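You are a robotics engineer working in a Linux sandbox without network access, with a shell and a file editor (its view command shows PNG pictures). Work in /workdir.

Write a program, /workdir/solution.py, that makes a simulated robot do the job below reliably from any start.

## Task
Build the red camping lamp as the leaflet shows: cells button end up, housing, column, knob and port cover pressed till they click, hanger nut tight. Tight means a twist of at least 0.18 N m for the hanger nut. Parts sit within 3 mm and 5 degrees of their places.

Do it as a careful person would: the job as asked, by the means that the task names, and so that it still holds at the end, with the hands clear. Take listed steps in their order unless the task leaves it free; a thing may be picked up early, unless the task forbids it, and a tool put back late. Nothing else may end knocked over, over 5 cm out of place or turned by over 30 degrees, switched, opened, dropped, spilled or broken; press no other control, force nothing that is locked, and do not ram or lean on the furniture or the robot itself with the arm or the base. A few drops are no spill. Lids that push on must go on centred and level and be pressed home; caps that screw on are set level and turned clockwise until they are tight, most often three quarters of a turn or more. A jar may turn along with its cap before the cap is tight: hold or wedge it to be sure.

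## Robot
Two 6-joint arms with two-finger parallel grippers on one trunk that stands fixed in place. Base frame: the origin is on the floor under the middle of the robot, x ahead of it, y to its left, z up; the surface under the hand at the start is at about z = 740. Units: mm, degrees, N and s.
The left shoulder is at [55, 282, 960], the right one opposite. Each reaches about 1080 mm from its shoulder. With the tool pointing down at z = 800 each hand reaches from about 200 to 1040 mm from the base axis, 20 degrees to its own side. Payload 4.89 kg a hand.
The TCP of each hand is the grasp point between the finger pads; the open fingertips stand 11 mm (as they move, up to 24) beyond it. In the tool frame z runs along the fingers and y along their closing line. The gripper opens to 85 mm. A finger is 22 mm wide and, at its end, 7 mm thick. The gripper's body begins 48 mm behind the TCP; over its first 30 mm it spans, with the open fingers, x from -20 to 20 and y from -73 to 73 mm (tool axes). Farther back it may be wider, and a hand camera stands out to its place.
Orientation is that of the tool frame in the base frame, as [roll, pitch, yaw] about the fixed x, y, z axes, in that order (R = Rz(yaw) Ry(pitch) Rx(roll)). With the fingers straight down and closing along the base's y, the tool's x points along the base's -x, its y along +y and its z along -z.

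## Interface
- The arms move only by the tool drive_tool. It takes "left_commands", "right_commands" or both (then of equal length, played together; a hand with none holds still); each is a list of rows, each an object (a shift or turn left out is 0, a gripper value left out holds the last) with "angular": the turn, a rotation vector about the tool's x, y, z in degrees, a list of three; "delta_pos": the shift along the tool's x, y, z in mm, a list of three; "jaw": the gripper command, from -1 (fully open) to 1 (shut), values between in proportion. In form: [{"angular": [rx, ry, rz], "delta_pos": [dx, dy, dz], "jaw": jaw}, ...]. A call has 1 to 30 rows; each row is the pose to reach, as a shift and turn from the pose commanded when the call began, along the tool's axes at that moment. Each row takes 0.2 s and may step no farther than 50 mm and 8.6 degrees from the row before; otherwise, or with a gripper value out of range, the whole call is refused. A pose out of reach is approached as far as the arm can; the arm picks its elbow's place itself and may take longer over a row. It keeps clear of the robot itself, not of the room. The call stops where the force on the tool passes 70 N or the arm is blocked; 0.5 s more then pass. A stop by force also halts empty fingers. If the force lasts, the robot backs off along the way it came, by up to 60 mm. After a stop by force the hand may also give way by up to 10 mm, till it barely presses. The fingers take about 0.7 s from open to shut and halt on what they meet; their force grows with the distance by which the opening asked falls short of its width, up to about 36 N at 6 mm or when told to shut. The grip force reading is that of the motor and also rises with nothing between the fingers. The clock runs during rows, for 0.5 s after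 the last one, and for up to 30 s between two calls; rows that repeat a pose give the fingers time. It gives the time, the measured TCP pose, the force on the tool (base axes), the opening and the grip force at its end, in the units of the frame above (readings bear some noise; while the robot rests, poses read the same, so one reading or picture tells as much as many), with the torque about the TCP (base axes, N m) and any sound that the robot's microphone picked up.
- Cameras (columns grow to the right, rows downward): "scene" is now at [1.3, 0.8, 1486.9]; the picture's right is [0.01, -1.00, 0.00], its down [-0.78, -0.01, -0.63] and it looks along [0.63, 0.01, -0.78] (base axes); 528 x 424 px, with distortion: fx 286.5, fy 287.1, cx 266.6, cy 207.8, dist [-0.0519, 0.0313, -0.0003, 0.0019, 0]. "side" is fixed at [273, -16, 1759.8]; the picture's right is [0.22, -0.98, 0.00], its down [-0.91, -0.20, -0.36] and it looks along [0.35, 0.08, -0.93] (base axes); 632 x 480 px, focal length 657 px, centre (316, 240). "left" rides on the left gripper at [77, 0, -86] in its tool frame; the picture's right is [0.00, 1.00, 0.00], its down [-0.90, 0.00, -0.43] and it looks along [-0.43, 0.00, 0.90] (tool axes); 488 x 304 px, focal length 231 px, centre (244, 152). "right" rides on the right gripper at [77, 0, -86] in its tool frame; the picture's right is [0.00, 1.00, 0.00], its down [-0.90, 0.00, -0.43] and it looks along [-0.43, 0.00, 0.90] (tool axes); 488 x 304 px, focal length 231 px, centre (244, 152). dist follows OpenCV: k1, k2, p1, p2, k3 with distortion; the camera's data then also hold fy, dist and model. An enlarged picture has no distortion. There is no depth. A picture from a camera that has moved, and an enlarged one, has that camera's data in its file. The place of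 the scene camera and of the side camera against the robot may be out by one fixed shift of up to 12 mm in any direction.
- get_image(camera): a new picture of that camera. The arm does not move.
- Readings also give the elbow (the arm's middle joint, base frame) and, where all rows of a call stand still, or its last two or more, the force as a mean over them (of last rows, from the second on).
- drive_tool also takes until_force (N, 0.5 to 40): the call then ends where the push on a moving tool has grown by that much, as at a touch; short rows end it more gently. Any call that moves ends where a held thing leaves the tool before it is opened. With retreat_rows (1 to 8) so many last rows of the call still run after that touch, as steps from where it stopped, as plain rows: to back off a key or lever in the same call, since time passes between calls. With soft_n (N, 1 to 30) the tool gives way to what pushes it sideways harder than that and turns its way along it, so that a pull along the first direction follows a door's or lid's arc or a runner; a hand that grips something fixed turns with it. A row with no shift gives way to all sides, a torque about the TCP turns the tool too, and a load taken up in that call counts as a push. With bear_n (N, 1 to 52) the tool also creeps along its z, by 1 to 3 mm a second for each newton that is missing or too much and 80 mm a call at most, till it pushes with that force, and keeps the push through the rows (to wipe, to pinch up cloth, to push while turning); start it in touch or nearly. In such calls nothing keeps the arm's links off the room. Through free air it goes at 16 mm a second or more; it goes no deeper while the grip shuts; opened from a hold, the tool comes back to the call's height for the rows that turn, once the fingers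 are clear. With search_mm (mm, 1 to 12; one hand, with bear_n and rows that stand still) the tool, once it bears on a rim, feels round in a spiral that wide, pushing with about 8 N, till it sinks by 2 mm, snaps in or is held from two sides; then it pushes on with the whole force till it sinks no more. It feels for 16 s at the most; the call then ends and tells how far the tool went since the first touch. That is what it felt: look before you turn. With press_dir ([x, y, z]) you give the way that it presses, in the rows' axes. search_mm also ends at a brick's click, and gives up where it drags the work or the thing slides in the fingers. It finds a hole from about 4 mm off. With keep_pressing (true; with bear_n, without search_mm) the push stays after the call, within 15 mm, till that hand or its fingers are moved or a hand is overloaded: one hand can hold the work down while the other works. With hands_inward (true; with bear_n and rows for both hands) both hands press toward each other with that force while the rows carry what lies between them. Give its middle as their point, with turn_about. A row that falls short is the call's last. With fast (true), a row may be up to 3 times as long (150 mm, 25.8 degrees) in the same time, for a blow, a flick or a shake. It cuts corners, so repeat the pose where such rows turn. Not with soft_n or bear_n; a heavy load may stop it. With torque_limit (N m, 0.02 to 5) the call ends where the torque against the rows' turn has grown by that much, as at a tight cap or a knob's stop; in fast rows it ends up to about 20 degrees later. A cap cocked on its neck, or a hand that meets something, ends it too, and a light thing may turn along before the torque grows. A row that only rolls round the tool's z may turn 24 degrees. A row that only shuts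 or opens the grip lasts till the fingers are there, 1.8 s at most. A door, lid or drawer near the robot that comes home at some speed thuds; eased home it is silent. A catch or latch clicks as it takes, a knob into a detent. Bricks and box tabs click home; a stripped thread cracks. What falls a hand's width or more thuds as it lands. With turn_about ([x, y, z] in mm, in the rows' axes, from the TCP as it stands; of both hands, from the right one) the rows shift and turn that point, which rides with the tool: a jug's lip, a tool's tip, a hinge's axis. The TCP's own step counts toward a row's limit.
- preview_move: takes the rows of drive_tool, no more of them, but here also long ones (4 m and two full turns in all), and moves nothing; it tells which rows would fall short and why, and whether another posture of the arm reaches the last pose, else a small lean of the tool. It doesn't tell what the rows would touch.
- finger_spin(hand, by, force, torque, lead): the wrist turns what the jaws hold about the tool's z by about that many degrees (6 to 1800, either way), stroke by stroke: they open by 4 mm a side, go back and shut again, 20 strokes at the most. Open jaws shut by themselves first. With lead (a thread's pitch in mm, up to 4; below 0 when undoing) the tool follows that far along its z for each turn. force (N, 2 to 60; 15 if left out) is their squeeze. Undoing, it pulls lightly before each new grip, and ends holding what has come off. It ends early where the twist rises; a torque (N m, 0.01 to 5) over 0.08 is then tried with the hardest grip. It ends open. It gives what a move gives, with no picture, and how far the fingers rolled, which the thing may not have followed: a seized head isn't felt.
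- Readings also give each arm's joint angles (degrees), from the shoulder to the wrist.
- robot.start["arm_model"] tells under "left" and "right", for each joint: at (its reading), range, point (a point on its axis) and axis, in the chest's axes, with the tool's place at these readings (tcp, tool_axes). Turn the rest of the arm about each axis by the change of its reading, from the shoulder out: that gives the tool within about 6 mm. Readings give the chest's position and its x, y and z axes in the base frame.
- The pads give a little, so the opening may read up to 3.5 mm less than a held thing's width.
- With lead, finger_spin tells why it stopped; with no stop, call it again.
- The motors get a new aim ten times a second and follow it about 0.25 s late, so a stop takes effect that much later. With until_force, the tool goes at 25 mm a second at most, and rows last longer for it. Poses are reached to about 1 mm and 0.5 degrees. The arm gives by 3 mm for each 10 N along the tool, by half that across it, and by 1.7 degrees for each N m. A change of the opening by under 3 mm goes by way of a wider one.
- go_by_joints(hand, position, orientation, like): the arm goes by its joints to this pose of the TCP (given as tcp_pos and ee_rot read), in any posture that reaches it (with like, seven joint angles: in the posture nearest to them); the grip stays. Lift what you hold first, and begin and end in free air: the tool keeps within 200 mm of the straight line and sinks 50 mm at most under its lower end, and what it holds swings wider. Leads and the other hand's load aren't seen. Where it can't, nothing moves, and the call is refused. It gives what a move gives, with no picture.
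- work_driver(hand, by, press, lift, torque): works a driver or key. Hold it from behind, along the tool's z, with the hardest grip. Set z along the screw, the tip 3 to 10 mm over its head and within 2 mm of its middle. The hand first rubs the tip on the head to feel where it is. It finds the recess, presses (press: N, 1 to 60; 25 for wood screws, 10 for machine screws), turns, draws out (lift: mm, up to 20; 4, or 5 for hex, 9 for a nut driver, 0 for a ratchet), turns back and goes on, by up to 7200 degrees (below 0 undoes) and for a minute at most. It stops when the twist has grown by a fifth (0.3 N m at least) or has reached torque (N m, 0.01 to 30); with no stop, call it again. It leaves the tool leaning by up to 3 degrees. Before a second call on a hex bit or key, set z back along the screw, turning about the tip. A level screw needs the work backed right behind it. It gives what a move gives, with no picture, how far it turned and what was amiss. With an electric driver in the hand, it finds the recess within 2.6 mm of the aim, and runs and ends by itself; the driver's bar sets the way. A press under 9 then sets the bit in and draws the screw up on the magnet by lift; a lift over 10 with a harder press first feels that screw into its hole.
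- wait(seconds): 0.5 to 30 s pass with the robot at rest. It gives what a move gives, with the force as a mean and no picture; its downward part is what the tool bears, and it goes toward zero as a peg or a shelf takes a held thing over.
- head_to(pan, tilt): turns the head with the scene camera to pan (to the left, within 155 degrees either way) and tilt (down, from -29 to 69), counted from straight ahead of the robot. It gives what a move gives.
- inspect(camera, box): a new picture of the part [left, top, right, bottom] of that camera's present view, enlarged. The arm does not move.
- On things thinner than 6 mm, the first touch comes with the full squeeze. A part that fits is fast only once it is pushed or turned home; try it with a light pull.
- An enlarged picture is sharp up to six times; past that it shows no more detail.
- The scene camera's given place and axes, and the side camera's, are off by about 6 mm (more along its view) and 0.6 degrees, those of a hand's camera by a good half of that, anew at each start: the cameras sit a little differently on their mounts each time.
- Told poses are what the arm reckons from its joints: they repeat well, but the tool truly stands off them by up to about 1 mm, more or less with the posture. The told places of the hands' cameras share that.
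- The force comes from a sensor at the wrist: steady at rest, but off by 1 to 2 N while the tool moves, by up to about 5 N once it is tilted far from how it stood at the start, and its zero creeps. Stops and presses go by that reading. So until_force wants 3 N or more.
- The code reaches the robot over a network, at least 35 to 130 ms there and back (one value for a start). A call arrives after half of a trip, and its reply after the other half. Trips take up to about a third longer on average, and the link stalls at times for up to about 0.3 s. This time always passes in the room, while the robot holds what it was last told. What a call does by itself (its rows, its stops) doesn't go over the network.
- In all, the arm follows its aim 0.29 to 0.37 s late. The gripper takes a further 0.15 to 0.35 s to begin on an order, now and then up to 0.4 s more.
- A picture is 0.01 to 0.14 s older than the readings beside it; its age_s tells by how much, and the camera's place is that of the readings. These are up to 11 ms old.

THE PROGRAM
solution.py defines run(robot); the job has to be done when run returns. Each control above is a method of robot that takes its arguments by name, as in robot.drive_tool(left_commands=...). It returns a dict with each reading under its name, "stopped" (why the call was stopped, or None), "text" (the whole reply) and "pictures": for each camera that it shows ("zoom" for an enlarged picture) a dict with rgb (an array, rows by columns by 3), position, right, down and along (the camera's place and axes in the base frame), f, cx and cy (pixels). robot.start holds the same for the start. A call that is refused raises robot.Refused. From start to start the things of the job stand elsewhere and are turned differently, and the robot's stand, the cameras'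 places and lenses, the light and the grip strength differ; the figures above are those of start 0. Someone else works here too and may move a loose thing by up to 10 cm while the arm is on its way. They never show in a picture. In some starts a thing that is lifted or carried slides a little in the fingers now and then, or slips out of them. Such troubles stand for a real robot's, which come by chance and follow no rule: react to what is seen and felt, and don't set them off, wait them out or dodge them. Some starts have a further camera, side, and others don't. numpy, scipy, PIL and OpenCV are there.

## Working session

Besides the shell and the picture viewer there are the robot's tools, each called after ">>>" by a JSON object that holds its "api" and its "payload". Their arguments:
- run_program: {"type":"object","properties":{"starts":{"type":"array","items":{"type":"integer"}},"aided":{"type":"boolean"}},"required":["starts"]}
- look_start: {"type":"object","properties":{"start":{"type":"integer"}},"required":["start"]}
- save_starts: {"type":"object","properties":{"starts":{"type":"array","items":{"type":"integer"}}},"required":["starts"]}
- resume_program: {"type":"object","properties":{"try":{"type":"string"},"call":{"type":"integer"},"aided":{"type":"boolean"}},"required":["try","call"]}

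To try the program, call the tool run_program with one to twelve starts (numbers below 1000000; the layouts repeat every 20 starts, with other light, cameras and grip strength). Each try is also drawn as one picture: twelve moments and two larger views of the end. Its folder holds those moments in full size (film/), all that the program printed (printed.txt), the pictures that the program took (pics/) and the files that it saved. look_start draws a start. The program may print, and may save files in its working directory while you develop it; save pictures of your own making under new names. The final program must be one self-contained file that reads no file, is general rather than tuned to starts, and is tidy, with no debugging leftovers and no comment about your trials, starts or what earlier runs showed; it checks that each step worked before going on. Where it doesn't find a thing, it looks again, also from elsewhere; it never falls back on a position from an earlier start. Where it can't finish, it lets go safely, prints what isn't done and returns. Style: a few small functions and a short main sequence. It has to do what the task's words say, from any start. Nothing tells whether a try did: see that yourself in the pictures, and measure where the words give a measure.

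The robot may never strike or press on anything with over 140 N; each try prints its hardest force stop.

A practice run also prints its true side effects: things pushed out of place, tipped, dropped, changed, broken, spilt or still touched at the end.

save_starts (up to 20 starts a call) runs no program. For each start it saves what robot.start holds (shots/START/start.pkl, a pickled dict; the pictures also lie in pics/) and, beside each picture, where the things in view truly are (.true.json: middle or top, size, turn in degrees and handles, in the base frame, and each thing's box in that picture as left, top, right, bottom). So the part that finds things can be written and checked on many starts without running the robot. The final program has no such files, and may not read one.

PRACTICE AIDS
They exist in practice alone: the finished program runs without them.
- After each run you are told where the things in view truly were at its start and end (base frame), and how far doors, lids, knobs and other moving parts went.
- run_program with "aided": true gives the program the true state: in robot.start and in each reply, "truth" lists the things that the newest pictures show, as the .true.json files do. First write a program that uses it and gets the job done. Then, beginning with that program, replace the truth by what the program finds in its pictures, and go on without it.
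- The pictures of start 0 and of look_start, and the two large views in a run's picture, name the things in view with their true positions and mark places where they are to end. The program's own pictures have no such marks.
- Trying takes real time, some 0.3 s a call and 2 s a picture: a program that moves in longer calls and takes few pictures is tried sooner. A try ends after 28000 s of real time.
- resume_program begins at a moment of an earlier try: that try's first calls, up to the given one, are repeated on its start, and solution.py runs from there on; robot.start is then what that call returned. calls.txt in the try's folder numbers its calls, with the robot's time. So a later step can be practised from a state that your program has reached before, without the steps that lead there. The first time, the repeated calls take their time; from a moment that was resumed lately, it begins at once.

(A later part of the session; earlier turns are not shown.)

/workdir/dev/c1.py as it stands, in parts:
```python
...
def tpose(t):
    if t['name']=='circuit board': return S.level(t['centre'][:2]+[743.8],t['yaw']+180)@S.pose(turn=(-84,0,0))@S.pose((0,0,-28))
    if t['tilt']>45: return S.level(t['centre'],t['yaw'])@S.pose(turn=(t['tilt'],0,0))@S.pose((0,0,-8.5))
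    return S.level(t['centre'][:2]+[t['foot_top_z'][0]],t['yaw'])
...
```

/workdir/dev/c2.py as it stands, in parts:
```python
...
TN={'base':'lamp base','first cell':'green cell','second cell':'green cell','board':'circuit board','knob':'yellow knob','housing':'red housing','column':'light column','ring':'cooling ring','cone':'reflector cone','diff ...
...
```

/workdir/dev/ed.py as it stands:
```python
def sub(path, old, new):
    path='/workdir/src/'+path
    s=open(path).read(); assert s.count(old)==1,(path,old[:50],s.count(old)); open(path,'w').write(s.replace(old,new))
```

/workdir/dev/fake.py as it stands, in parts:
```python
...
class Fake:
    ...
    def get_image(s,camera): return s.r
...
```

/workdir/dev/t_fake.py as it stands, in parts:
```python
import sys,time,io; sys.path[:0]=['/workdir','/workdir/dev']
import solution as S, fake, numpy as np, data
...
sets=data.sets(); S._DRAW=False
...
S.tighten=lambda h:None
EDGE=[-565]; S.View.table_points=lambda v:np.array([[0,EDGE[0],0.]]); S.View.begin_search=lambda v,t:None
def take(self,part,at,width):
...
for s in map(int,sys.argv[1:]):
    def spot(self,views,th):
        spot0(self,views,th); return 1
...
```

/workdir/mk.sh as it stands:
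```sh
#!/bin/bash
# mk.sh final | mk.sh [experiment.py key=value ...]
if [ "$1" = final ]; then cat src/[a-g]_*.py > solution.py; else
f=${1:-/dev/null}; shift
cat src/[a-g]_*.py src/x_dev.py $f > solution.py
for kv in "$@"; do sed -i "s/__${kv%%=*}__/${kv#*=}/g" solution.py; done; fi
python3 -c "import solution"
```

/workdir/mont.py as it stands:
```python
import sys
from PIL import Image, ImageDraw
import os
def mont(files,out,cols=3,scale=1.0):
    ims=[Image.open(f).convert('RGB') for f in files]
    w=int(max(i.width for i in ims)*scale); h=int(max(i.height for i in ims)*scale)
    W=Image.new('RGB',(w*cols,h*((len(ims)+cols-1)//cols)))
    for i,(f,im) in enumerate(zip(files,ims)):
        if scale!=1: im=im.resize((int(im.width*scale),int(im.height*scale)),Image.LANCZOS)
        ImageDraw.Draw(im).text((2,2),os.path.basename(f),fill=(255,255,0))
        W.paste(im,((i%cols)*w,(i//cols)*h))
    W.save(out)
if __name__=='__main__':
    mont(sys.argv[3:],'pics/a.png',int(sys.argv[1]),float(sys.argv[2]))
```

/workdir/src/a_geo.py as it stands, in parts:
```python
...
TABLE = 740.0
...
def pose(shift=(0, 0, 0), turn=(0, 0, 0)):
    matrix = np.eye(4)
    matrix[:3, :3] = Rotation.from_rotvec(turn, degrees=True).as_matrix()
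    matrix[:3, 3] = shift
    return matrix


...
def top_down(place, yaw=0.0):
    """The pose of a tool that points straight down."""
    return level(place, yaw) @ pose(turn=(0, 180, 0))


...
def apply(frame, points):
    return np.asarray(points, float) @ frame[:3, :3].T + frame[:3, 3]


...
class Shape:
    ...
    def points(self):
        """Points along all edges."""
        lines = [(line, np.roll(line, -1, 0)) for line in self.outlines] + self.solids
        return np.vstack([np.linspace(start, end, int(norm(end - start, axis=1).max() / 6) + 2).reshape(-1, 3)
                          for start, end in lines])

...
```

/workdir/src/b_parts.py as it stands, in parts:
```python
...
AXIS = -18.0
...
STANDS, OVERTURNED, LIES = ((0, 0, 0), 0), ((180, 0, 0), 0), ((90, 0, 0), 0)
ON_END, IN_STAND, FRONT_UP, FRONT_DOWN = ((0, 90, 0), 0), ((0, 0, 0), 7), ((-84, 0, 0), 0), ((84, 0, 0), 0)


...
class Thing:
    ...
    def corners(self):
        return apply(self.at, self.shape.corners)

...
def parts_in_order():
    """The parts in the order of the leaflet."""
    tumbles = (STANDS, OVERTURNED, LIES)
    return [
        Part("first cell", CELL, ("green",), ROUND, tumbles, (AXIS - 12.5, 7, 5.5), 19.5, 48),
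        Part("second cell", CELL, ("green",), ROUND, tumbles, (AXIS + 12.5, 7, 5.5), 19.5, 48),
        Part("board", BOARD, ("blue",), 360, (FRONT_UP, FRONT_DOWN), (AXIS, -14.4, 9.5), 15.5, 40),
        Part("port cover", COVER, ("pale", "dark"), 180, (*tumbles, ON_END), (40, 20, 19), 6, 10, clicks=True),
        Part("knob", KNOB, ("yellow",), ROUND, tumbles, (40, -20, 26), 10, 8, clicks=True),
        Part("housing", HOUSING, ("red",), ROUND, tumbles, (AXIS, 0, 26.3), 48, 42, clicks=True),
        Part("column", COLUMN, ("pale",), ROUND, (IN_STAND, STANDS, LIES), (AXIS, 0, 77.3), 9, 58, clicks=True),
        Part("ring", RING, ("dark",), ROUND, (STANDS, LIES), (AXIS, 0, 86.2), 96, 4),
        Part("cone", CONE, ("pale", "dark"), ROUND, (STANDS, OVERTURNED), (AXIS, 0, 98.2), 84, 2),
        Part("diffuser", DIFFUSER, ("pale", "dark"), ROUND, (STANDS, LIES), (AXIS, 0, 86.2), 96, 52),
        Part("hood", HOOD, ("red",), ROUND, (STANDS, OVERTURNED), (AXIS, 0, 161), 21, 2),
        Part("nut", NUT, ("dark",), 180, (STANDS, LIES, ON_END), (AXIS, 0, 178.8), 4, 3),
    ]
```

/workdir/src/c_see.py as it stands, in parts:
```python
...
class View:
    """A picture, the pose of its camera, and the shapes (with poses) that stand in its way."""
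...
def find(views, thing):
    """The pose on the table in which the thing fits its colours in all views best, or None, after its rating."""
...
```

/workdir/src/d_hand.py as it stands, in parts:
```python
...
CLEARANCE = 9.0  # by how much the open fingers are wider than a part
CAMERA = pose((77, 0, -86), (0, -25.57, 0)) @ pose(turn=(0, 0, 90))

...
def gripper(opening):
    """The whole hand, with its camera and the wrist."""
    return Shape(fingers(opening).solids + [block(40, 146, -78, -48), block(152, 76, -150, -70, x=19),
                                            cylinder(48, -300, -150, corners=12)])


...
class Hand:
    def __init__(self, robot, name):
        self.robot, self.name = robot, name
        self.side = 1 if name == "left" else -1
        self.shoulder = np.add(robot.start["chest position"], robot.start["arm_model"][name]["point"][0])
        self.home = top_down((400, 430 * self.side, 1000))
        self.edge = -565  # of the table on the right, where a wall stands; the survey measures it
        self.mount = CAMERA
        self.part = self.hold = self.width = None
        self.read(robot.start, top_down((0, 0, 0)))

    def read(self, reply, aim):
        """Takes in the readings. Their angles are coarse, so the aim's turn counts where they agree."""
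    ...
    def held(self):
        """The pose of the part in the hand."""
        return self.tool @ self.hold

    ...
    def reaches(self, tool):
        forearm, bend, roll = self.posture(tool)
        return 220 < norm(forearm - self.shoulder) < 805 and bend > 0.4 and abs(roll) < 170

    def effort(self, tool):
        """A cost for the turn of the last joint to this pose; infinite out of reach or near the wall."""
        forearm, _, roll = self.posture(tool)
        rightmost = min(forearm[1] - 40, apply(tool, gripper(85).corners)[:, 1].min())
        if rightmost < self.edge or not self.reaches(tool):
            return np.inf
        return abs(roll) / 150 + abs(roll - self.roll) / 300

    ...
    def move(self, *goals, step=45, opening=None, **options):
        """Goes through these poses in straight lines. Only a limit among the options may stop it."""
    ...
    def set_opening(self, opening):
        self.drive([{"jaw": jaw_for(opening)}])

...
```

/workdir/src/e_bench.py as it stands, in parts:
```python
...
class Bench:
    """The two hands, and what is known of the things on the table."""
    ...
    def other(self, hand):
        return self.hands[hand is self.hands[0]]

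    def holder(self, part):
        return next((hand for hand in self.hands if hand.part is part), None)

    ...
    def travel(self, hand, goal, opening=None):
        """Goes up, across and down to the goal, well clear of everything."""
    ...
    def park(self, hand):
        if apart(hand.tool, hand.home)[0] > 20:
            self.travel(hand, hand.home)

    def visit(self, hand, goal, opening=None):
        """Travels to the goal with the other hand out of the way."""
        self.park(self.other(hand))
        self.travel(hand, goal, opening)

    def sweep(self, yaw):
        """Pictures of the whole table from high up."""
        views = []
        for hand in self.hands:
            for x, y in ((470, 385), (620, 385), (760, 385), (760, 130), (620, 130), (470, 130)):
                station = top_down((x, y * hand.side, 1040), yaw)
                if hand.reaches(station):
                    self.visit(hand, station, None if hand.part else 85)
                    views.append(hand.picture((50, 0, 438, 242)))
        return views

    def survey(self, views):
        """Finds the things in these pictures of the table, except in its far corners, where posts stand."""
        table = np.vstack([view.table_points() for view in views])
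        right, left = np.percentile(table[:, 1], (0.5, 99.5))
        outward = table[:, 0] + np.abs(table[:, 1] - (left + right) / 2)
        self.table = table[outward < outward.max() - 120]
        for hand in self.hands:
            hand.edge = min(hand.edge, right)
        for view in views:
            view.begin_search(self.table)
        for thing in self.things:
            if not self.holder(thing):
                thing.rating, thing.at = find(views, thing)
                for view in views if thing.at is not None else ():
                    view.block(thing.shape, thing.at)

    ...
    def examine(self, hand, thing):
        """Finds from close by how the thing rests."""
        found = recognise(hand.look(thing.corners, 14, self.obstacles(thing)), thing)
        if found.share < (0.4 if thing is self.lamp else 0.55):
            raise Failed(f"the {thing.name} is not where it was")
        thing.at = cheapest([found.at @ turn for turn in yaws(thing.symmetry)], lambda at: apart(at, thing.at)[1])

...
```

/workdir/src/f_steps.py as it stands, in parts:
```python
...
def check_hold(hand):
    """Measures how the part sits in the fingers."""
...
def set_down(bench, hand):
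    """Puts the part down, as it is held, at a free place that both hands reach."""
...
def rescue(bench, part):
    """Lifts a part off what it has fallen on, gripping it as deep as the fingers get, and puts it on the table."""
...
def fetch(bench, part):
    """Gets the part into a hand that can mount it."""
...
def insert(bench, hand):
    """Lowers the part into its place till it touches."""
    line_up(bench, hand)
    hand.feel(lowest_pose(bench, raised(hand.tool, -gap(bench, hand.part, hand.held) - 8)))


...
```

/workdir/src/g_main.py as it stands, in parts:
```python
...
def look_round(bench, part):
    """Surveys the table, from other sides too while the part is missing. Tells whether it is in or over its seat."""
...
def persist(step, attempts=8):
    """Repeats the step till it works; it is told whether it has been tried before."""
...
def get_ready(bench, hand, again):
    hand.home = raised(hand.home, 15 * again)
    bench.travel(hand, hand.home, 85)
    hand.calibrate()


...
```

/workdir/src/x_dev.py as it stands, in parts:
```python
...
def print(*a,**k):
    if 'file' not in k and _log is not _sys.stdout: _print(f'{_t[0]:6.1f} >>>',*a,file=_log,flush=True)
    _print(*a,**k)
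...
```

```bash
cd /workdir; cat > /tmp/p.py <<'E'
import sys; sys.path.insert(0,'/workdir/dev')
from ed import sub
sub('d_hand.py','''CAMERA = pose(''','''WALLS = np.array([(0, -1), (1, -1), (1, 0), (1, 1)])  # toward the right wall, a post, the back wall and a post
CAMERA = pose(''')
sub('d_hand.py','''        self.edge = -565  # of the table on the right, where a wall stands; the survey measures it
''','''        self.limits = np.inf  # how far it may go toward the walls; the survey measures that
''')
sub('d_hand.py','''infinite out of reach or near the wall."""''','''infinite out of reach or near a wall."""''')
sub('d_hand.py','''        rightmost = min(forearm[1] - 40, apply(tool, gripper(85).corners)[:, 1].min())
        if rightmost < self.edge or not self.reaches(tool):
''','''        points = np.vstack([forearm - (0, 40, 0), apply(tool, gripper(85).corners)])
        if (points[:, :2] @ WALLS.T > self.limits).any() or not self.reaches(tool):
''')
sub('e_bench.py','''        right, left = np.percentile(table[:, 1], (0.5, 99.5))
        outward = table[:, 0] + np.abs(table[:, 1] - (left + right) / 2)
        self.table = table[outward < outward.max() - 120]
        for hand in self.hands:
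            hand.edge = min(hand.edge, right)
''','''        outward = table[:, :2] @ WALLS.T
        limits = outward.max(0) + (-5, -90, 15, -90)
        self.table = table[(outward < limits).all(1)]
        for hand in self.hands:
            hand.limits = limits
''')
sub('e_bench.py','(0.4 if thing is self.lamp else 0.55)','(0.35 if thing is self.lamp else 0.55)')
sub('g_main.py','''    views = []
    for yaw in (0, 110, -110):
''','''    views = []
    bench.lamp.colours += part.colours * part.touched
    for yaw in (0, 110, -110):
''')
sub('b_parts.py','''ON_END, IN_STAND, FRONT_UP, FRONT_DOWN = ((0, 90, 0), 0), ((0, 0, 0), 7), ((-84, 0, 0), 0), ((84, 0, 0), 0)
''','''ON_EDGE, ON_SLANT, IN_STAND = ((0, 90, 0), 0), ((128, 0, 0), 0), ((0, 0, 0), 7)
FRONT_UP, FRONT_DOWN = ((-84, 0, 0), 0), ((84, 0, 0), 0)
''')
sub('b_parts.py','(FRONT_UP, FRONT_DOWN), (AXIS','(FRONT_UP, FRONT_DOWN, ON_EDGE, ((0, -90, 0), 0)), (AXIS')
sub('b_parts.py','(*tumbles, ON_END)','(*tumbles, ON_EDGE)')
sub('b_parts.py','(STANDS, LIES, ON_END)','(STANDS, LIES, ON_EDGE)')
sub('b_parts.py','(STANDS, OVERTURNED), (AXIS, 0, 98.2)','(STANDS, OVERTURNED, ON_SLANT), (AXIS, 0, 98.2)')
sub('b_parts.py','(STANDS, OVERTURNED), (AXIS, 0, 161)','tumbles, (AXIS, 0, 161)')
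s=open('/workdir/dev/t_fake.py').read()
a=s.index('    def spot(self'); b=s.index('    S._log=')
s=s[:a]+'''    def find(views,th):
        if th.at is None:
            t=[t for t in sets[s]['truth'] if t['name']==TN.get(th.name,th.name)][th.name=='second cell']; th.at=tpose(t)
            if t['tilt']>45 and th.name=='port cover': th.at[2,3]+=S.TABLE-th.corners[:,2].min()
        return 1,th.at
    S.find=find; right={1:-626,4:-626,6:-626,2:-682,3:-682,7:-682,12:-682}.get(s%20,-575); back=1018 if right==-682 else 1068
    EDGE[0]=np.array([[340,right,740],[back-80,right,740],[back,right+80,740],[back,right+1160,740],[back-25,right+1185,740],[340,right+1185,740.]])
'''+s[b:]
s=s.replace("lambda v:np.array([[0,EDGE[0],0.]])","lambda v:EDGE[0]")+''
s=s.replace("S.View.begin_search=lambda v,t:None","S.View.begin_search=lambda v,t:None; S.View.block=lambda *a:None")
open('/workdir/dev/t_fake.py','w').write(s)
E
python3 /tmp/p.py; ./mk.sh; bash dev/allfake.sh
```

```text
== 20| nut right set_down w 28.1 d 7.9 lean 20 cost 1.8
 21
 22| port cover right set_down w 18.0 d 8.1 lean 20 cost 1.8
 23
 24| ring right set_down w 36.0 d 8.8 lean 10 cost -0.9
 25| board right set_down w 30.0 d 5.1 lean 20 cost 6.2| diffuser right set_down w 52.0 d 23.1 lean 10 cost -0.7
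 26
 27
 28| board left set_down w 30.0 d 4.2 lean 20 cost 5.2
 29| diffuser right set_down w 51.9 d 22.6 lean 10 cost -0.9
 30| diffuser right set_down w 52.0 d 23.1 lean 10 cost -0.8
 31
 32
 33| board left set_down w 30.0 d 4.2 lean 20 cost 5.8| port cover left hand_over w 11.8 d 7.0 lean 0 cost 0.9
 34| board left hand_over w 30.0 d 4.1 lean 0 cost 6.0| port cover right hand_over w 4.4 d 6.5 lean 0 cost 1.0
 35
 36| board left set_down w 14.0 d 3.6 lean 10 cost 4.1| port cover left set_down w 12.0 d 8.2 lean 10 cost 1.2| ring right set_down w 36.0 d 8.7 lean 10 cost 0.6| diffuser right set_down w 52.0 d 23.1 lean 10 cost -1.0
 37| ring right set_down w 36.0 d 8.7 lean 10 cost -0.6
 38| second cell left set_down w 18.3 d 16.3 lean 0 cost -0.1| housing left set_down w 57.9 d 23.0 lean 0 cost -1.2
 39|
```

```bash
cd /workdir; cat > dev/e9.py <<'E'
TN={'base':'lamp base','first cell':'green cell','second cell':'green cell','board':'circuit board','knob':'yellow knob','housing':'red housing','column':'light column','ring':'cooling ring','cone':'reflector cone','diffuser':'white diffuser','hood':'red hood','nut':'hanger nut'}
def get(b,p,again):
    if again or p.at is None: look_round(b,p)
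    if p.astray: rescue(b,p)
    if not b.holder(p): fetch(b,p)
    h=b.holder(p); b.park(b.other(h)); b.travel(h,top_down((520,100*h.side,950))); check_hold(h)
def run(robot):
    b=Bench(robot); rng=np.random.default_rng(int(abs(robot.start['left_tcp_pos'][0])*10)+__OFF__)
    for h in b.hands: get_ready(b,h,False)
    for p in b.parts:
        if p.name.split()[-1] not in '__WHO__'.split(',') or p.name=='second cell': continue
        try:
            persist(lambda again:get(b,p,again),3)
            for k in range(__N__):
                h=b.holder(p); a=rng.uniform(0,6.28); z=rng.uniform(135,215)
                c=np.array([rng.uniform(420,560),rng.uniform(-250,250),TABLE+z]); d=np.array([np.cos(a),np.sin(a),0])*60
                b.visit(h,pose(c-d-h.held[:3,3])@h.tool); w=h.opening; h.part=None
                h.move(pose(2*d)@h.tool,step=rng.uniform(15,45),opening=w+14); h.robot.wait(seconds=3); b.park(h)
                tr={}; globals()["_truth"]=tr
                for t in h.robot.get_image(camera='scene')['truth']:
                    if t['name']==TN.get(p.name,p.name): tr[tuple(t['centre'])]=t
                print('DROP',p.name,*[f"{[round(x) for x in t['centre'][:2]]} z{t['centre'][2]-740:.0f} tilt{t['tilt']}" for t in tr.values()],'went',round(min([norm(np.array(q[:2])-c[:2]) for q in tr],default=-1)))
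                persist(lambda again:get(b,p,True),3)
            set_down(b,b.holder(p))
        except Failed:
            print('LOST',p.name)
            for h in b.hands:
                if h.part: h.part=None; h.set_opening(85)
E
./mk.sh dev/e9.py OFF=0 N=2 WHO=cell,board,cover,knob,housing,column,ring,cone,diffuser,hood,nut
```

```text
(no output)
```

>>> {"api": "run_program", "payload": {"starts": [24,33], "aided": true}}

```text
start 24: the program ran to its end; ended at 2644 s after 1442 calls; force stops 0; side effects: none; picture: runs/030_start24/film.png
truly, at the start (base frame, mm): lamp base middle [651.0, -8.0, 758.0], turned -85.0 degrees; green cell middle [665.0, 170.0, 773.0], turned 95.0 degrees; green cell middle [766.0, 76.0, 773.0], turned 27.0 degrees; circuit board middle [482.0, 269.0, 744.0], turned 122.0 degrees; cooling ring middle [591.0, -497.0, 746.0], turned 155.0 degrees; reflector cone middle [698.0, -386.0, 749.0], turned 10.0 degrees; white diffuser middle [564.0, -224.0, 777.0], turned 56.0 degrees; red hood middle [688.0, -285.0, 746.0], turned 143.0 degrees; red housing middle [678.0, 266.0, 772.0], turned 5.0 degrees; yellow knob middle [572.0, -62.0, 748.0], turned -147.0 degrees; port cover middle [505.0, 27.0, 748.0], turned 6.0 degrees; light column middle [474.0, -80.0, 799.0], turned -97.0 degrees; hanger nut middle [465.0, -404.0, 759.0], turned -9.0 degrees; cell stand middle [605.0, 195.0, 751.0], turned -90.0 degrees; leaflet middle [908.0, 1.0, 873.0], turned -87.0 degrees; column stand middle [474.0, -80.0, 748.0], turned -97.0 degrees
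truly, at the end (base frame, mm): lamp base middle [651.0, -8.0, 758.0], turned -85.0 degrees; green cell middle [418.0, -199.0, 773.0], turned 170.0 degrees; green cell middle [766.0, 76.0, 773.0], turned 27.0 degrees; circuit board middle [497.0, -126.0, 744.0], turned 89.0 degrees; cooling ring middle [529.0, 133.0, 746.0], turned -166.0 degrees; reflector cone middle [679.0, 201.0, 749.0], turned 19.0 degrees; white diffuser middle [419.0, 79.0, 777.0], turned 162.0 degrees; red hood middle [480.0, -87.0, 762.0], turned 139.0 degrees; red housing middle [681.0, -140.0, 772.0], turned 26.0 degrees; yellow knob middle [449.0, 174.0, 748.0], turned 176.0 degrees; port cover middle [468.0, 69.0, 746.0], turned -59.0 degrees; light column middle [544.0, -44.0, 749.0], turned 102.0 degrees; hanger nut middle [509.0, 100.0, 750.0], turned 51.0 degrees; cell stand middle [605.0, 195.0, 751.0], turned -90.0 degrees; column stand middle [474.0, -81.0, 748.0], turned -95.0 degrees; leaflet middle [908.0, 1.0, 873.0], turned -87.0 degrees
DROP first cell [542, 51] z9 tilt90 [766, 76] z33 tilt0 went 80
DROP first cell [388, -276] z9 tilt90 [766, 76] z33 tilt0 went 86
DROP board [495, -125] z4 tilt84 went 24
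Mishap: no hand can get at the board.
Mishap: no hand can get at the board.
Mishap: no hand can get at the board.
LOST board
DROP port cover [500, 191] z6 tilt90 went 50
DROP port cover [540, -41] z8 tilt180 went 30
DROP knob [547, -49] z8 tilt0 went 27
DROP knob [452, 26] z8 tilt0 went 46
DROP housing [405, 158] z32 tilt0 went 20
DROP housing [531, 40] z32 tilt180 went 58
DROP column [485, -13] z14 tilt84 went 44
Mishap: the column is not where it was.
DROP column [524, -204] z9 tilt90 went 154
Mishap: the fingers missed the column.
Mishap: the fingers missed the column.
DROP ring [539, 194] z6 tilt180 went 19
DROP ring [481, 171] z6 tilt0 went 14
DROP cone [450, 199] z16 tilt126 went 54
DROP cone [477, 253] z9 tilt0 went 30
DROP diffuser [415, 1] z26 tilt90 went 83
DROP diffuser [502, 57] z26 tilt90 went 187
DROP hood [481, -87] z22 tilt0 went 9
Mishap: the hood is not where it was.
Mishap: the hood is not where it was.
Mishap: the hood is not where it was.
LOST hood
DROP nut [509, 100] z10 tilt113 went 131
Mishap: the nut is not where it was.
Mishap: the nut is not where it was.
Mishap: the fingers missed the nut.
LOST nut

start 33: the program ran to its end; ended at 3217 s after 1676 calls; force stops 0; side effects: none; picture: runs/030_start33/film.png
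truly, at the start (base frame, mm): lamp base middle [509.0, 17.0, 758.0], turned -177.0 degrees; green cell middle [618.0, 393.0, 773.0], turned 15.0 degrees; green cell middle [612.0, 35.0, 773.0], turned -130.0 degrees; circuit board middle [606.0, 306.0, 744.0], turned 80.0 degrees; cooling ring middle [702.0, -226.0, 746.0], turned -1.0 degrees; reflector cone middle [536.0, -184.0, 749.0], turned 53.0 degrees; white diffuser middle [691.0, -157.0, 777.0], turned 169.0 degrees; red hood middle [497.0, -102.0, 746.0], turned 176.0 degrees; red housing middle [666.0, 507.0, 772.0], turned 114.0 degrees; yellow knob middle [676.0, 185.0, 748.0], turned 138.0 degrees; port cover middle [620.0, 162.0, 746.0], turned 85.0 degrees; light column middle [610.0, -100.0, 799.0], turned -76.0 degrees; hanger nut middle [411.0, -333.0, 759.0], turned -98.0 degrees; cell stand middle [565.0, 193.0, 751.0], turned -104.0 degrees; column stand middle [610.0, -100.0, 748.0], turned -76.0 degrees
truly, at the end (base frame, mm): 
DROP first cell [618, 393] z33 tilt0 [487, 180] z9 tilt90 went 48
DROP first cell [538, 18] z37 tilt80 [487, 180] z9 tilt90 went 35
Mishap: no hand can get at the board.
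Mishap: no hand can get at the board.
DROP board [446, -100] z4 tilt84 went 96
DROP board [547, -221] z4 tilt84 went 21
Mishap: no hand can get at the board.
Mishap: no hand can get at the board.
Mishap: no hand can get at the board.
LOST board
DROP port cover [572, -51] z6 tilt90 went 21
DROP port cover [453, -55] z6 tilt90 went 13
DROP knob [374, -105] z10 tilt86 went 114
Mishap: the knob is not where it was.
Mishap: the knob is not where it was.
Mishap: the knob is not where it was.
LOST knob
DROP housing [747, 77] z29 tilt90 went 218
DROP housing [462, -88] z35 tilt101 went 27
Mishap: the housing is not where it was.
DROP column [561, -11] z78 tilt0 went 42
DROP column [479, 448] z9 tilt90 went 208
DROP ring [498, 206] z6 tilt0 went 6
DROP ring [513, 17] z35 tilt11 went 41
Mishap: the ring is not where it was.
Mishap: the ring is not where it was.
Mishap: the ring is not where it was.
LOST ring
Mishap: the cone is not where it was.
DROP cone [401, 215] z9 tilt0 went 96
Mishap: the cone is not where it was.
Mishap: the cone is not where it was.
Mishap: the cone is not where it was.
LOST cone
DROP diffuser went -1
DROP diffuser went -1
DROP hood went -1
DROP hood went -1
DROP nut went -1
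Mishap: the nut is not where it was.
DROP nut went -1
Mishap: the nut is not where it was.
```

View /workdir/runs/030_start33/film.png

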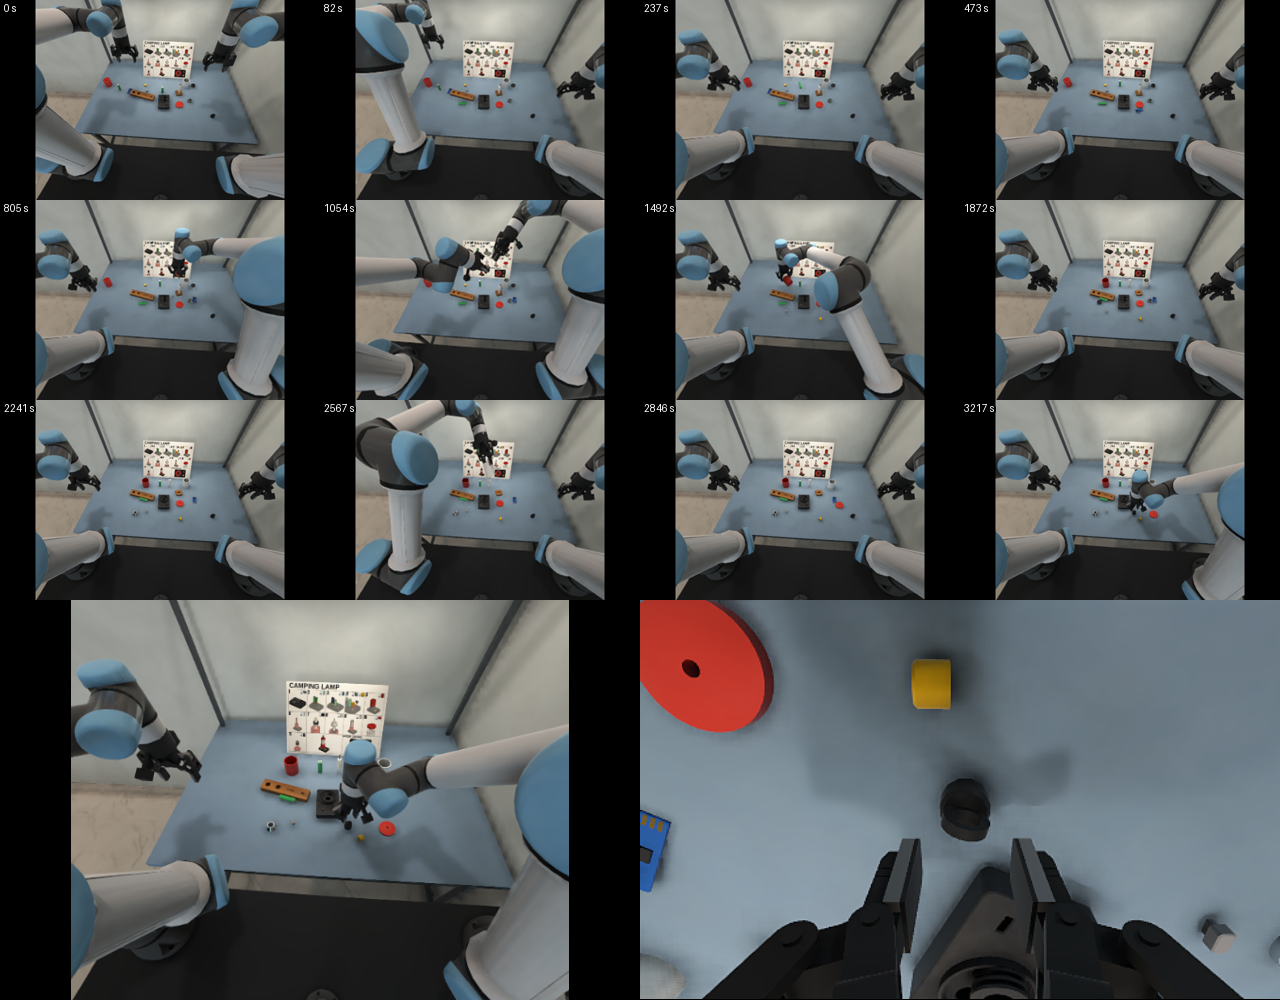

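```bash
cd /workdir; cat > dev/ev.sh <<'E'
#!/bin/bash
# ev.sh run t0 t1: compact log
awk -v a=$2 -v b=$3 '$1>=a && $1<=b' runs/$1/log.txt | grep -v "move {} " | sed -e 's/stopped in row \([0-9]*\) ([a-z]* hand): /STOP\1 /' -e "s/the force on the tool changed by as much as was asked.*/touch/" -e 's/  */ /g' -e 's/np.float64//; s/array//' | grep -v "${4:-recognise base\|find_on_lamp\| survey }" | cut -c1-${5:-170}
E
chmod +x dev/ev.sh; grep "DROP\|LOST" runs/030_start24/log.txt | cut -c1-40 | tr '\n' '|'; echo; grep "DROP\|LOST" runs/030_start33/log.txt | cut -c1-40 | tr '\n' '|'
```

```text
  76.3 >>> DROP first cell [542, 51] z9 | 183.2 >>> DROP first cell [388, -276] z| 322.2 >>> DROP board [495, -125] z4 til| 466.4 >>> LOST board| 496.9 >>> DROP port cover [500, 191] z6| 600.6 >>> DROP port cover [540, -41] z8| 745.5 >>> DROP knob [547, -49] z8 tilt0| 823.3 >>> DROP knob [452, 26] z8 tilt0 | 924.4 >>> DROP housing [405, 158] z32 t|1030.0 >>> DROP housing [531, 40] z32 ti|1154.5 >>> DROP column [485, -13] z14 ti|1307.2 >>> DROP column [524, -204] z9 ti|1605.1 >>> DROP ring [539, 194] z6 tilt1|1678.8 >>> DROP ring [481, 171] z6 tilt0|1782.9 >>> DROP cone [450, 199] z16 tilt|1889.4 >>> DROP cone [477, 253] z9 tilt0|1989.7 >>> DROP diffuser [415, 1] z26 ti|2104.1 >>> DROP diffuser [502, 57] z26 t|2249.8 >>> DROP hood [481, -87] z22 tilt|2420.7 >>> LOST hood|2455.4 >>> DROP nut [509, 100] z10 tilt1|2643.7 >>> LOST nut|
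  74.9 >>> DROP first cell [618, 393] z3| 153.4 >>> DROP first cell [538, 18] z37| 473.0 >>> DROP board [446, -100] z4 til| 601.8 >>> DROP board [547, -221] z4 til| 758.9 >>> LOST board| 808.5 >>> DROP port cover [572, -51] z6| 946.5 >>> DROP port cover [453, -55] z6|1107.0 >>> DROP knob [374, -105] z10 til|1287.0 >>> LOST knob|1317.2 >>> DROP housing [747, 77] z29 ti|1417.3 >>> DROP housing [462, -88] z35 t|1635.1 >>> DROP column [561, -11] z78 ti|1745.0 >>> DROP column [479, 448] z9 til|1872.4 >>> DROP ring [498, 206] z6 tilt0|1948.8 >>> DROP ring [513, 17] z35 tilt1|2143.3 >>> LOST ring|2241.2 >>> DROP cone [401, 215] z9 tilt0|2407.0 >>> LOST cone|2437.2 >>> DROP diffuser went -1|2585.0 >>> DROP diffuser went -1|2743.7 >>> DROP hood went -1|2845.6 >>> DROP hood went -1|2956.1 >>> DROP nut went -1|3085.5 >>> DROP nut went -1|
```

```bash
cd /workdir; dev/ev.sh 030_start24 322 380; echo; dev/ev.sh 030_start24 1154 1260;echo; dev/ev.sh 030_start24 1307 1480; echo;  dev/ev.sh 030_start24 2249 2310; echo;  dev/ev.sh 030_start24 2455 2650
```

```text
 322.2 >>> DROP board [495, -125] z4 tilt84 went 24
 367.4 >>> Mishap: no hand can get at the board.

1154.5 >>> DROP column [485, -13] z14 tilt84 went 44
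1196.6 find_astray 0.62 middle [486. 1. 751.]
1196.6 trace 2 table rating 0.6 False
1196.6 plan column left hand_over w 17.9 d 11.8 lean 0 cost 0.7 at [486. 0. 749.]
1209.8 recognise column [484.81 44.28 749.03] [90. 0.1 0.1] off [-2.1 96.4 0.1] 0.45 -21
1209.8 >>> Mishap: the column is not where it was.
1254.9 find_astray 0.61 middle [486. -11. 749.]
1254.9 trace 3 table rating 0.6 False
1254.9 plan column left hand_over w 17.9 d 11.8 lean 0 cost 0.7 at [486. -14. 749.]

1307.2 >>> DROP column [524, -204] z9 tilt90 went 154
1351.3 find_astray 0.35 middle [ 497. -223. 757.]
1351.3 trace 4 table rating 0.2 ('astray', 'column', ([ 193., -162., 12.]), 'tilt', (113.0))
1365.1 r move {'until_force': 4} [ 484.9 -234.5 778.6] err [0.9 0. 0.8] roll -35 F [-0.1 -0.2 -0.4] Mz -0.01 w 26.8 
1367.4 r set_opening {} [ 485.1 -234.4 779.6] roll -35 F [ 0.4 -0.4 -0.4] Mz -0.01 w 0.0 
1368.8 r set_opening {} [ 485.1 -234.4 779.6] roll -35 F [ 0.2 -0.3 -0.3] Mz 0.0 w 26.8 
1368.8 >>> Mishap: the fingers missed the column.
1416.4 find_astray 0.36 middle [ 499. -220. 752.]
1416.4 trace 5 table rating 0.2 ('astray', 'column', ([ 190., -159., 9.]), 'tilt', (107.0))
1430.0 r move {'until_force': 4} [ 485.8 -231.3 775.8] err [0.5 0.2 0.1] roll -33 F [ 0.6 -0.1 -0.5] Mz 0.0 w 27.2 
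1431.1 r move {'until_force': 4} [ 486. -231.4 771.6] err [ 0.7 0. -0.1] roll -33 F [ 0.2 -0.2 -0.8] Mz 0.0 w 27.2 
1433.5 r set_opening {} [ 485.8 -231.5 773.2] roll -33 F [-0.3 -0.7 0.4] Mz -0.01 w 0.0 
1434.8 r set_opening {} [ 485.7 -231.5 773.2] roll -33 F [ 0. -0.6 -0.6] Mz -0.01 w 26.8 
1434.8 >>> Mishap: the fingers missed the column.

2249.8 >>> DROP hood [481, -87] z22 tilt0 went 9
2293.3 plan hood right None w 57.9 d 6.0 lean 0 cost 1.3 at [483. -85. 746.]
2300.3 recognise hood [480.69 -87.21 764.9 ] [-180. 0. 0.] off [-2.2 -1.9 24.9] 0.85 244
2300.3 plan hood right hand_over w 58.0 d 7.0 lean 0 cost 0.7 at [481. -87. 759.]
2304.2 recognise hood [481.69 -80.46 752.03] [-180. -0. -0.] off [ 1. 6.7 -12.9] 0.26 -144
2304.2 >>> Mishap: the hood is not where it was.

2455.4 >>> DROP nut [509, 100] z10 tilt113 went 131
2499.6 find_astray 0.23 middle [679. 209. 738.]
2499.6 trace 11 table rating 0.31 False
2499.6 plan nut left None w 28.1 d 9.0 lean 0 cost -0.2 at [674. 200. 759.]
2512.3 recognise nut [687.66 206.08 754.06] [ 72.7 -63.6 -63.6] off [14. 5.9 14.1] 0.3 -148
2512.3 >>> Mishap: the nut is not where it was.
2559.0 find_astray 0.22 middle [678. 209. 740.]
2559.0 trace 12 table rating 0.31 False
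2559.0 plan nut left None w 27.1 d 9.0 lean 0 cost -0.2 at [674. 202. 759.]
2571.5 recognise nut [685.18 192.53 754.05] [ 49.3 -93.9 -93.9] off [11.4 -9.2 14. ] 0.26 -174
2571.5 >>> Mishap: the nut is not where it was.
2618.3 find_astray 0.62 middle [535. 131. 744.]
2618.3 trace 13 table rating 0.49 ('astray', 'nut', ([-153., -108., 9.]), 'tilt', (123.0))
2638.8 l move {'until_force': 4} [529.4 133.6 777.7] err [ 0.3 -0.4 0.2] roll 98 F [-0.4 -0.4 0.5] Mz 0.02 w 23.2 
2639.8 l move {'until_force': 4} [529.2 133.5 775.7] err [ 0. -0.5 9.7] roll 98 F [-0.4 0. 1.3] Mz 0.0 w 23.2 STOP3 touch
2642.3 l set_opening {} [529.5 133.7 776.8] roll 98 F [-0.8 0.1 0.4] Mz -0.01 w 0.0 
2643.7 l set_opening {} [529.5 133.7 776.8] roll 98 F [-0.8 -0.1 0.4] Mz -0.01 w 24.0 
2643.7 >>> Mishap: the fingers missed the nut.
2643.7 >>> LOST nut
```

```bash
cd /workdir; dev/ev.sh 030_start33 230 440 | grep -i "plan\|mishap\|trace\|survey"; echo; dev/ev.sh 030_start33 601 660; echo; dev/ev.sh 030_start33 1107 1170;echo; dev/ev.sh 030_start33 1417 1540 | head -20; echo;  dev/ev.sh 030_start33 2143 2300 | grep -v "fit\|set_open"; echo;  dev/ev.sh 030_start33 2956 3030
```

```text
 232.1 plan first cell left hand_over w 18.3 d 17.2 lean 0 cost 0.3 at [684. 60. 754.]
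 241.2 plan first cell left hand_over w 18.3 d 12.3 lean 0 cost 0.2 at [682. 61. 749.]
 291.2 >>> Mishap: no hand can get at the board.
 347.5 >>> Mishap: no hand can get at the board.
 401.2 plan board left set_down w 14.0 d 3.2 lean 0 cost 6.0 at [604. 309. 746.]
 426.1 plan board left hand_over w 30.0 d 4.0 lean 0 cost 1.5 at [420. 140. 746.]

 601.8 >>> DROP board [547, -221] z4 tilt84 went 21
 653.2 >>> Mishap: no hand can get at the board.

1107.0 >>> DROP knob [374, -105] z10 tilt86 went 114
1155.0 find_astray 0.62 middle [ 372. -104. 754.]
1155.0 trace 3 table rating 0.68 False
1155.0 plan knob right None w 21.0 d 8.0 lean 0 cost 0.2 at [ 372. -104. 747.]
1165.1 recognise knob [ 377.1 -111.49 750.67] [ 29.8 -110.2 -110.2] off [ 5. -7.5 10.7] 0.53 17
1165.1 >>> Mishap: the knob is not where it was.

1417.3 >>> DROP housing [462, -88] z35 tilt101 went 27
1467.5 find_astray 0.71 middle [493. -99. 756.]
1467.5 trace 6 table rating 0.61 ('astray', 'housing', ([ 22., 117., 16.]), 'tilt', (39.0))
1483.3 r move {'until_force': 4} [483.8 -94.3 782.8] err [0.3 0.1 0.4] roll 47 F [ 0.3 0.2 -0.4] Mz 0.03 w 67.3 
1486.4 r set_opening {} [483.8 -94.2 784.8] roll 47 F [0.4 0.3 2.3] Mz 0.03 w 59.3 
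1492.3 fit check_hold change [-0.52 -0.17 -0.01] [ 0. -0.1 -0.1] share 0.16 -185
1492.3 fit check_hold change [-4.01 -2.72 2.85] [-0.1 0.3 1.1] share 0.18 -175
1496.3 r move {'until_force': 4} [671.9 173.5 779.5] err [0.8 0.3 0.7] roll -1 F [1.3 0.7 0.9] Mz 0.02 w 58.3 
1497.6 r set_opening {} [672. 173.5 778.4] roll -1 F [0.6 0.7 0.2] Mz 0.0 w 67.3 
1499.5 plan housing left None w 58.0 d 23.0 lean 39 cost 4.0 at [680. 180. 783.]
1507.7 recognise housing [649.25 154.88 768.77] [43.6 99.3 99.3] off [-47.5 -36.8 10.7] 0.2 -159
1507.7 >>> Mishap: the housing is not where it was.

2143.3 recognise ring [ 528.45 -193.28 757.99] [ 75.6 -58.3 -58.3] off [-1.5 -5.5 18. ] 0.33 -60
2143.3 >>> Mishap: the ring is not where it was.
2143.3 >>> LOST ring
2143.3 plan cone left hand_over w 42.0 d 14.7 lean 0 cost -0.2 at [423. 142. 759.]
2153.8 recognise cone [431.06 131.28 761.55] [ 15.4 156.7 76.4] off [ 5.5 -9.3 0. ] 0.13 -316
2153.8 >>> Mishap: the cone is not where it was.
2202.7 plan cone right None w 41.9 d 6.0 lean 0 cost 4.0 at [ 535. -183. 750.]
2214.6 recognise cone [ 536.74 -184.47 740.28] [-0. 0. 0.] off [ 1.9 -1.3 0.3] 0.74 178
2219.2 r move {'until_force': 4} [ 536.7 -184.2 764.4] err [-0. 0.3 0.3] roll -93 F [-0.2 0.9 -0.4] Mz 0.01 w 51.1 
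2241.2 >>> DROP cone [401, 215] z9 tilt0 went 96
2288.6 find_astray 0.3 middle [419. 150. 752.]
2288.6 trace 12 table rating 0.27 False
2288.6 plan cone left hand_over w 42.0 d 14.7 lean 0 cost -0.2 at [420. 144. 759.]
2294.6 recognise cone [418.64 140.31 761.55] [104.8 83.1 40.6] off [-4.8 -2.1 -0. ] 0.08 -332
2294.6 >>> Mishap: the cone is not where it was.

2956.1 >>> DROP nut went -1
3003.8 plan nut left None w 27.1 d 24.4 lean 2 cost 0.1 at [528. 20. 940.]
3007.7 recognise nut [548.08 1.18 754.05] [ 44.4 -98.5 -98.5] off [ 20.8 -19. -167.8] 0.55 2
3007.7 >>> Mishap: the nut is not where it was.
```

```bash
cd /workdir; python3 mont.py 3 0.8 $(ls runs/030_start33/*rec_knob.jpg | tail -2) $(ls runs/030_start24/*rec_hood.jpg | tail -2) $(ls runs/030_start24/*rec_column.jpg | head -3 | tail -2); grep "recognise knob\|recognise column\|recognise nut\|recognise hood" runs/030_start*/log.txt | sed 's/  */ /g' | cut -c10-150
```

```text
start24/log.txt: 724.3 recognise knob [572.74 -62.42 740.27] [-0. 0. 0.] off [0.3 1.7 0.3] 0.94 224
start24/log.txt: 803.6 recognise knob [547.03 -49.34 740.16] [0. 0. 0.] off [ 0.3 -0.4 0.2] 0.9 209
start24/log.txt: 875.6 recognise knob [451.79 25.87 740.33] [-0. 0. -0.] off [-0.3 -0.4 0.3] 0.93 227
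start24/log.txt:1134.1 recognise column [474.46 -80.67 747.18] [ 0. 0. -0.] off [ 0.3 -0.4 0.2] 0.78 165
start24/log.txt:1209.8 recognise column [484.81 44.28 749.03] [90. 0.1 0.1] off [-2.1 96.4 0.1] 0.45 -21
start24/log.txt:1268.2 recognise column [485.04 37.62 752.61] [90. 0. 0.] off [-0.6 -0.5 3.7] 0.62 47
start24/log.txt:1488.5 recognise column [ 546.89 -146.91 748.94] [ 86.2 -30.5 -30.5] off [58.3 71.7 -0. ] 0.75 89
start24/log.txt:1492.2 recognise column [ 547.51 -147. 748.95] [ 86.2 -30.5 -30.5] off [ 0.6 -0.1 0. ] 0.7 89
start24/log.txt:1510.9 recognise column [567.86 15.05 748.91] [ 78. -53.6 -53.6] off [ 6.4 -0.5 0.2] 0.68 71
start24/log.txt:2229.2 recognise hood [ 687.39 -285.38 740.75] [-0. -0. -0.] off [ 0.5 -0.2 0.7] 0.85 331
start24/log.txt:2300.3 recognise hood [480.69 -87.21 764.9 ] [-180. 0. 0.] off [-2.2 -1.9 24.9] 0.85 244
start24/log.txt:2304.2 recognise hood [481.69 -80.46 752.03] [-180. -0. -0.] off [ 1. 6.7 -12.9] 0.26 -144
start24/log.txt:2358.0 recognise hood [480.67 -87.25 764.84] [-180. 0. 0.] off [-2.5 -2.5 24.8] 0.86 253
start24/log.txt:2361.9 recognise hood [481.49 -80.17 752.04] [-180. -0. -0.] off [ 0.8 7.1 -12.8] 0.28 -134
start24/log.txt:2416.7 recognise hood [480.65 -87.15 765.23] [-180. -0. 0.] off [-2.1 -1.8 25.2] 0.86 248
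start24/log.txt:2420.7 recognise hood [481.57 -80.42 752.03] [-180. -0. -0.] off [ 0.9 6.7 -13.2] 0.3 -122
start24/log.txt:2426.2 recognise nut [ 465.39 -404.44 740.02] [ -0. 0. 171.2] off [0.7 0.5 0. ] 0.87 299
start24/log.txt:2431.5 recognise nut [ 465.32 -404.45 740.02] [ -0. 0. 171.] off [-0.1 -0. 0. ] 0.82 262
start24/log.txt:2512.3 recognise nut [687.66 206.08 754.06] [ 72.7 -63.6 -63.6] off [14. 5.9 14.1] 0.3 -148
start24/log.txt:2571.5 recognise nut [685.18 192.53 754.05] [ 49.3 -93.9 -93.9] off [11.4 -9.2 14. ] 0.26 -174
start33/log.txt:1085.2 recognise knob [675.51 185.99 740.06] [ 0. 0. -0.] off [ 0.5 -1.3 0.1] 0.9 208
start33/log.txt:1165.1 recognise knob [ 377.1 -111.49 750.67] [ 29.8 -110.2 -110.2] off [ 5. -7.5 10.7] 0.53 17
start33/log.txt:1225.8 recognise knob [369.71 -98.09 750.58] [88. 22.4 22.4] off [-2.9 5.8 10.6] 0.54 16
start33/log.txt:1287.0 recognise knob [369.3 -97.99 750.59] [87.8 23.1 23.1] off [-2.6 5.9 10.6] 0.55 24
start33/log.txt:1613.2 recognise column [609.52 -99.77 747.15] [ 0. 0. -0.] off [-1. -2. 0.2] 0.71 123
start33/log.txt:1716.7 recognise column [678.33 -22.1 746.92] [ 0. -0. 0.] off [ -4.9 -1.8 -97.6] 0.69 111
start33/log.txt:1719.9 recognise column [677.88 -21.68 746.91] [ 0. -0. 0.] off [-0.5 0.4 -0. ] 0.67 101
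start33/log.txt:1802.0 recognise column [429.01 430.66 748.85] [58.6 83.8 83.8] off [-0.6 1.6 -0.1] 0.68 77
start33/log.txt:2721.1 recognise hood [ 507.04 -105.15 740.55] [ 0. -0. -0.] off [ 1.4 -0.8 0.5] 0.82 308
start33/log.txt:2825.2 recognise hood [ 418.63 -201.71 740.71] [ 0. -0. 0.] off [-1. -1.1 0.4] 0.84 324
start33/log.txt:2900.5 recognise hood [ 500.08 -253.59 742.35] [ 0. -0. 0.] off [ 0.9 -0.5 2.3] 0.73 219
start33/log.txt:2926.0 recognise nut [ 410.65 -333.37 740.08] [ 0. 0. 81.5] off [2.4 0.1 0.1] 0.71 157
start33/log.txt:2931.1 recognise nut [ 410.48 -333.51 740.12] [ 0. 0. 81.6] off [-0.2 -0.1 0. ] 0.74 173
start33/log.txt:3007.7 recognise nut [548.08 1.18 754.05] [ 44.4 -98.5 -98.5] off [ 20.8 -19. -167.8] 0.55 2
start33/log.txt:3061.6 recognise nut [475.49 139.36 740.06] [ 0. 0. 82.7] off [ 1.1 -0.4 0.1] 0.8 225
start33/log.txt:3136.2 recognise nut [548.37 18.46 754.05] [ 125.8 3.3 -125.8] off [ 21.2 -1.5 -168. ] 0.44 -2
start33/log.txt:3195.7 recognise nut [415.39 -53.48 740.07] [ 0. 0. 93.5] off [ 0.8 -0.4 0.1] 0.79 225
```

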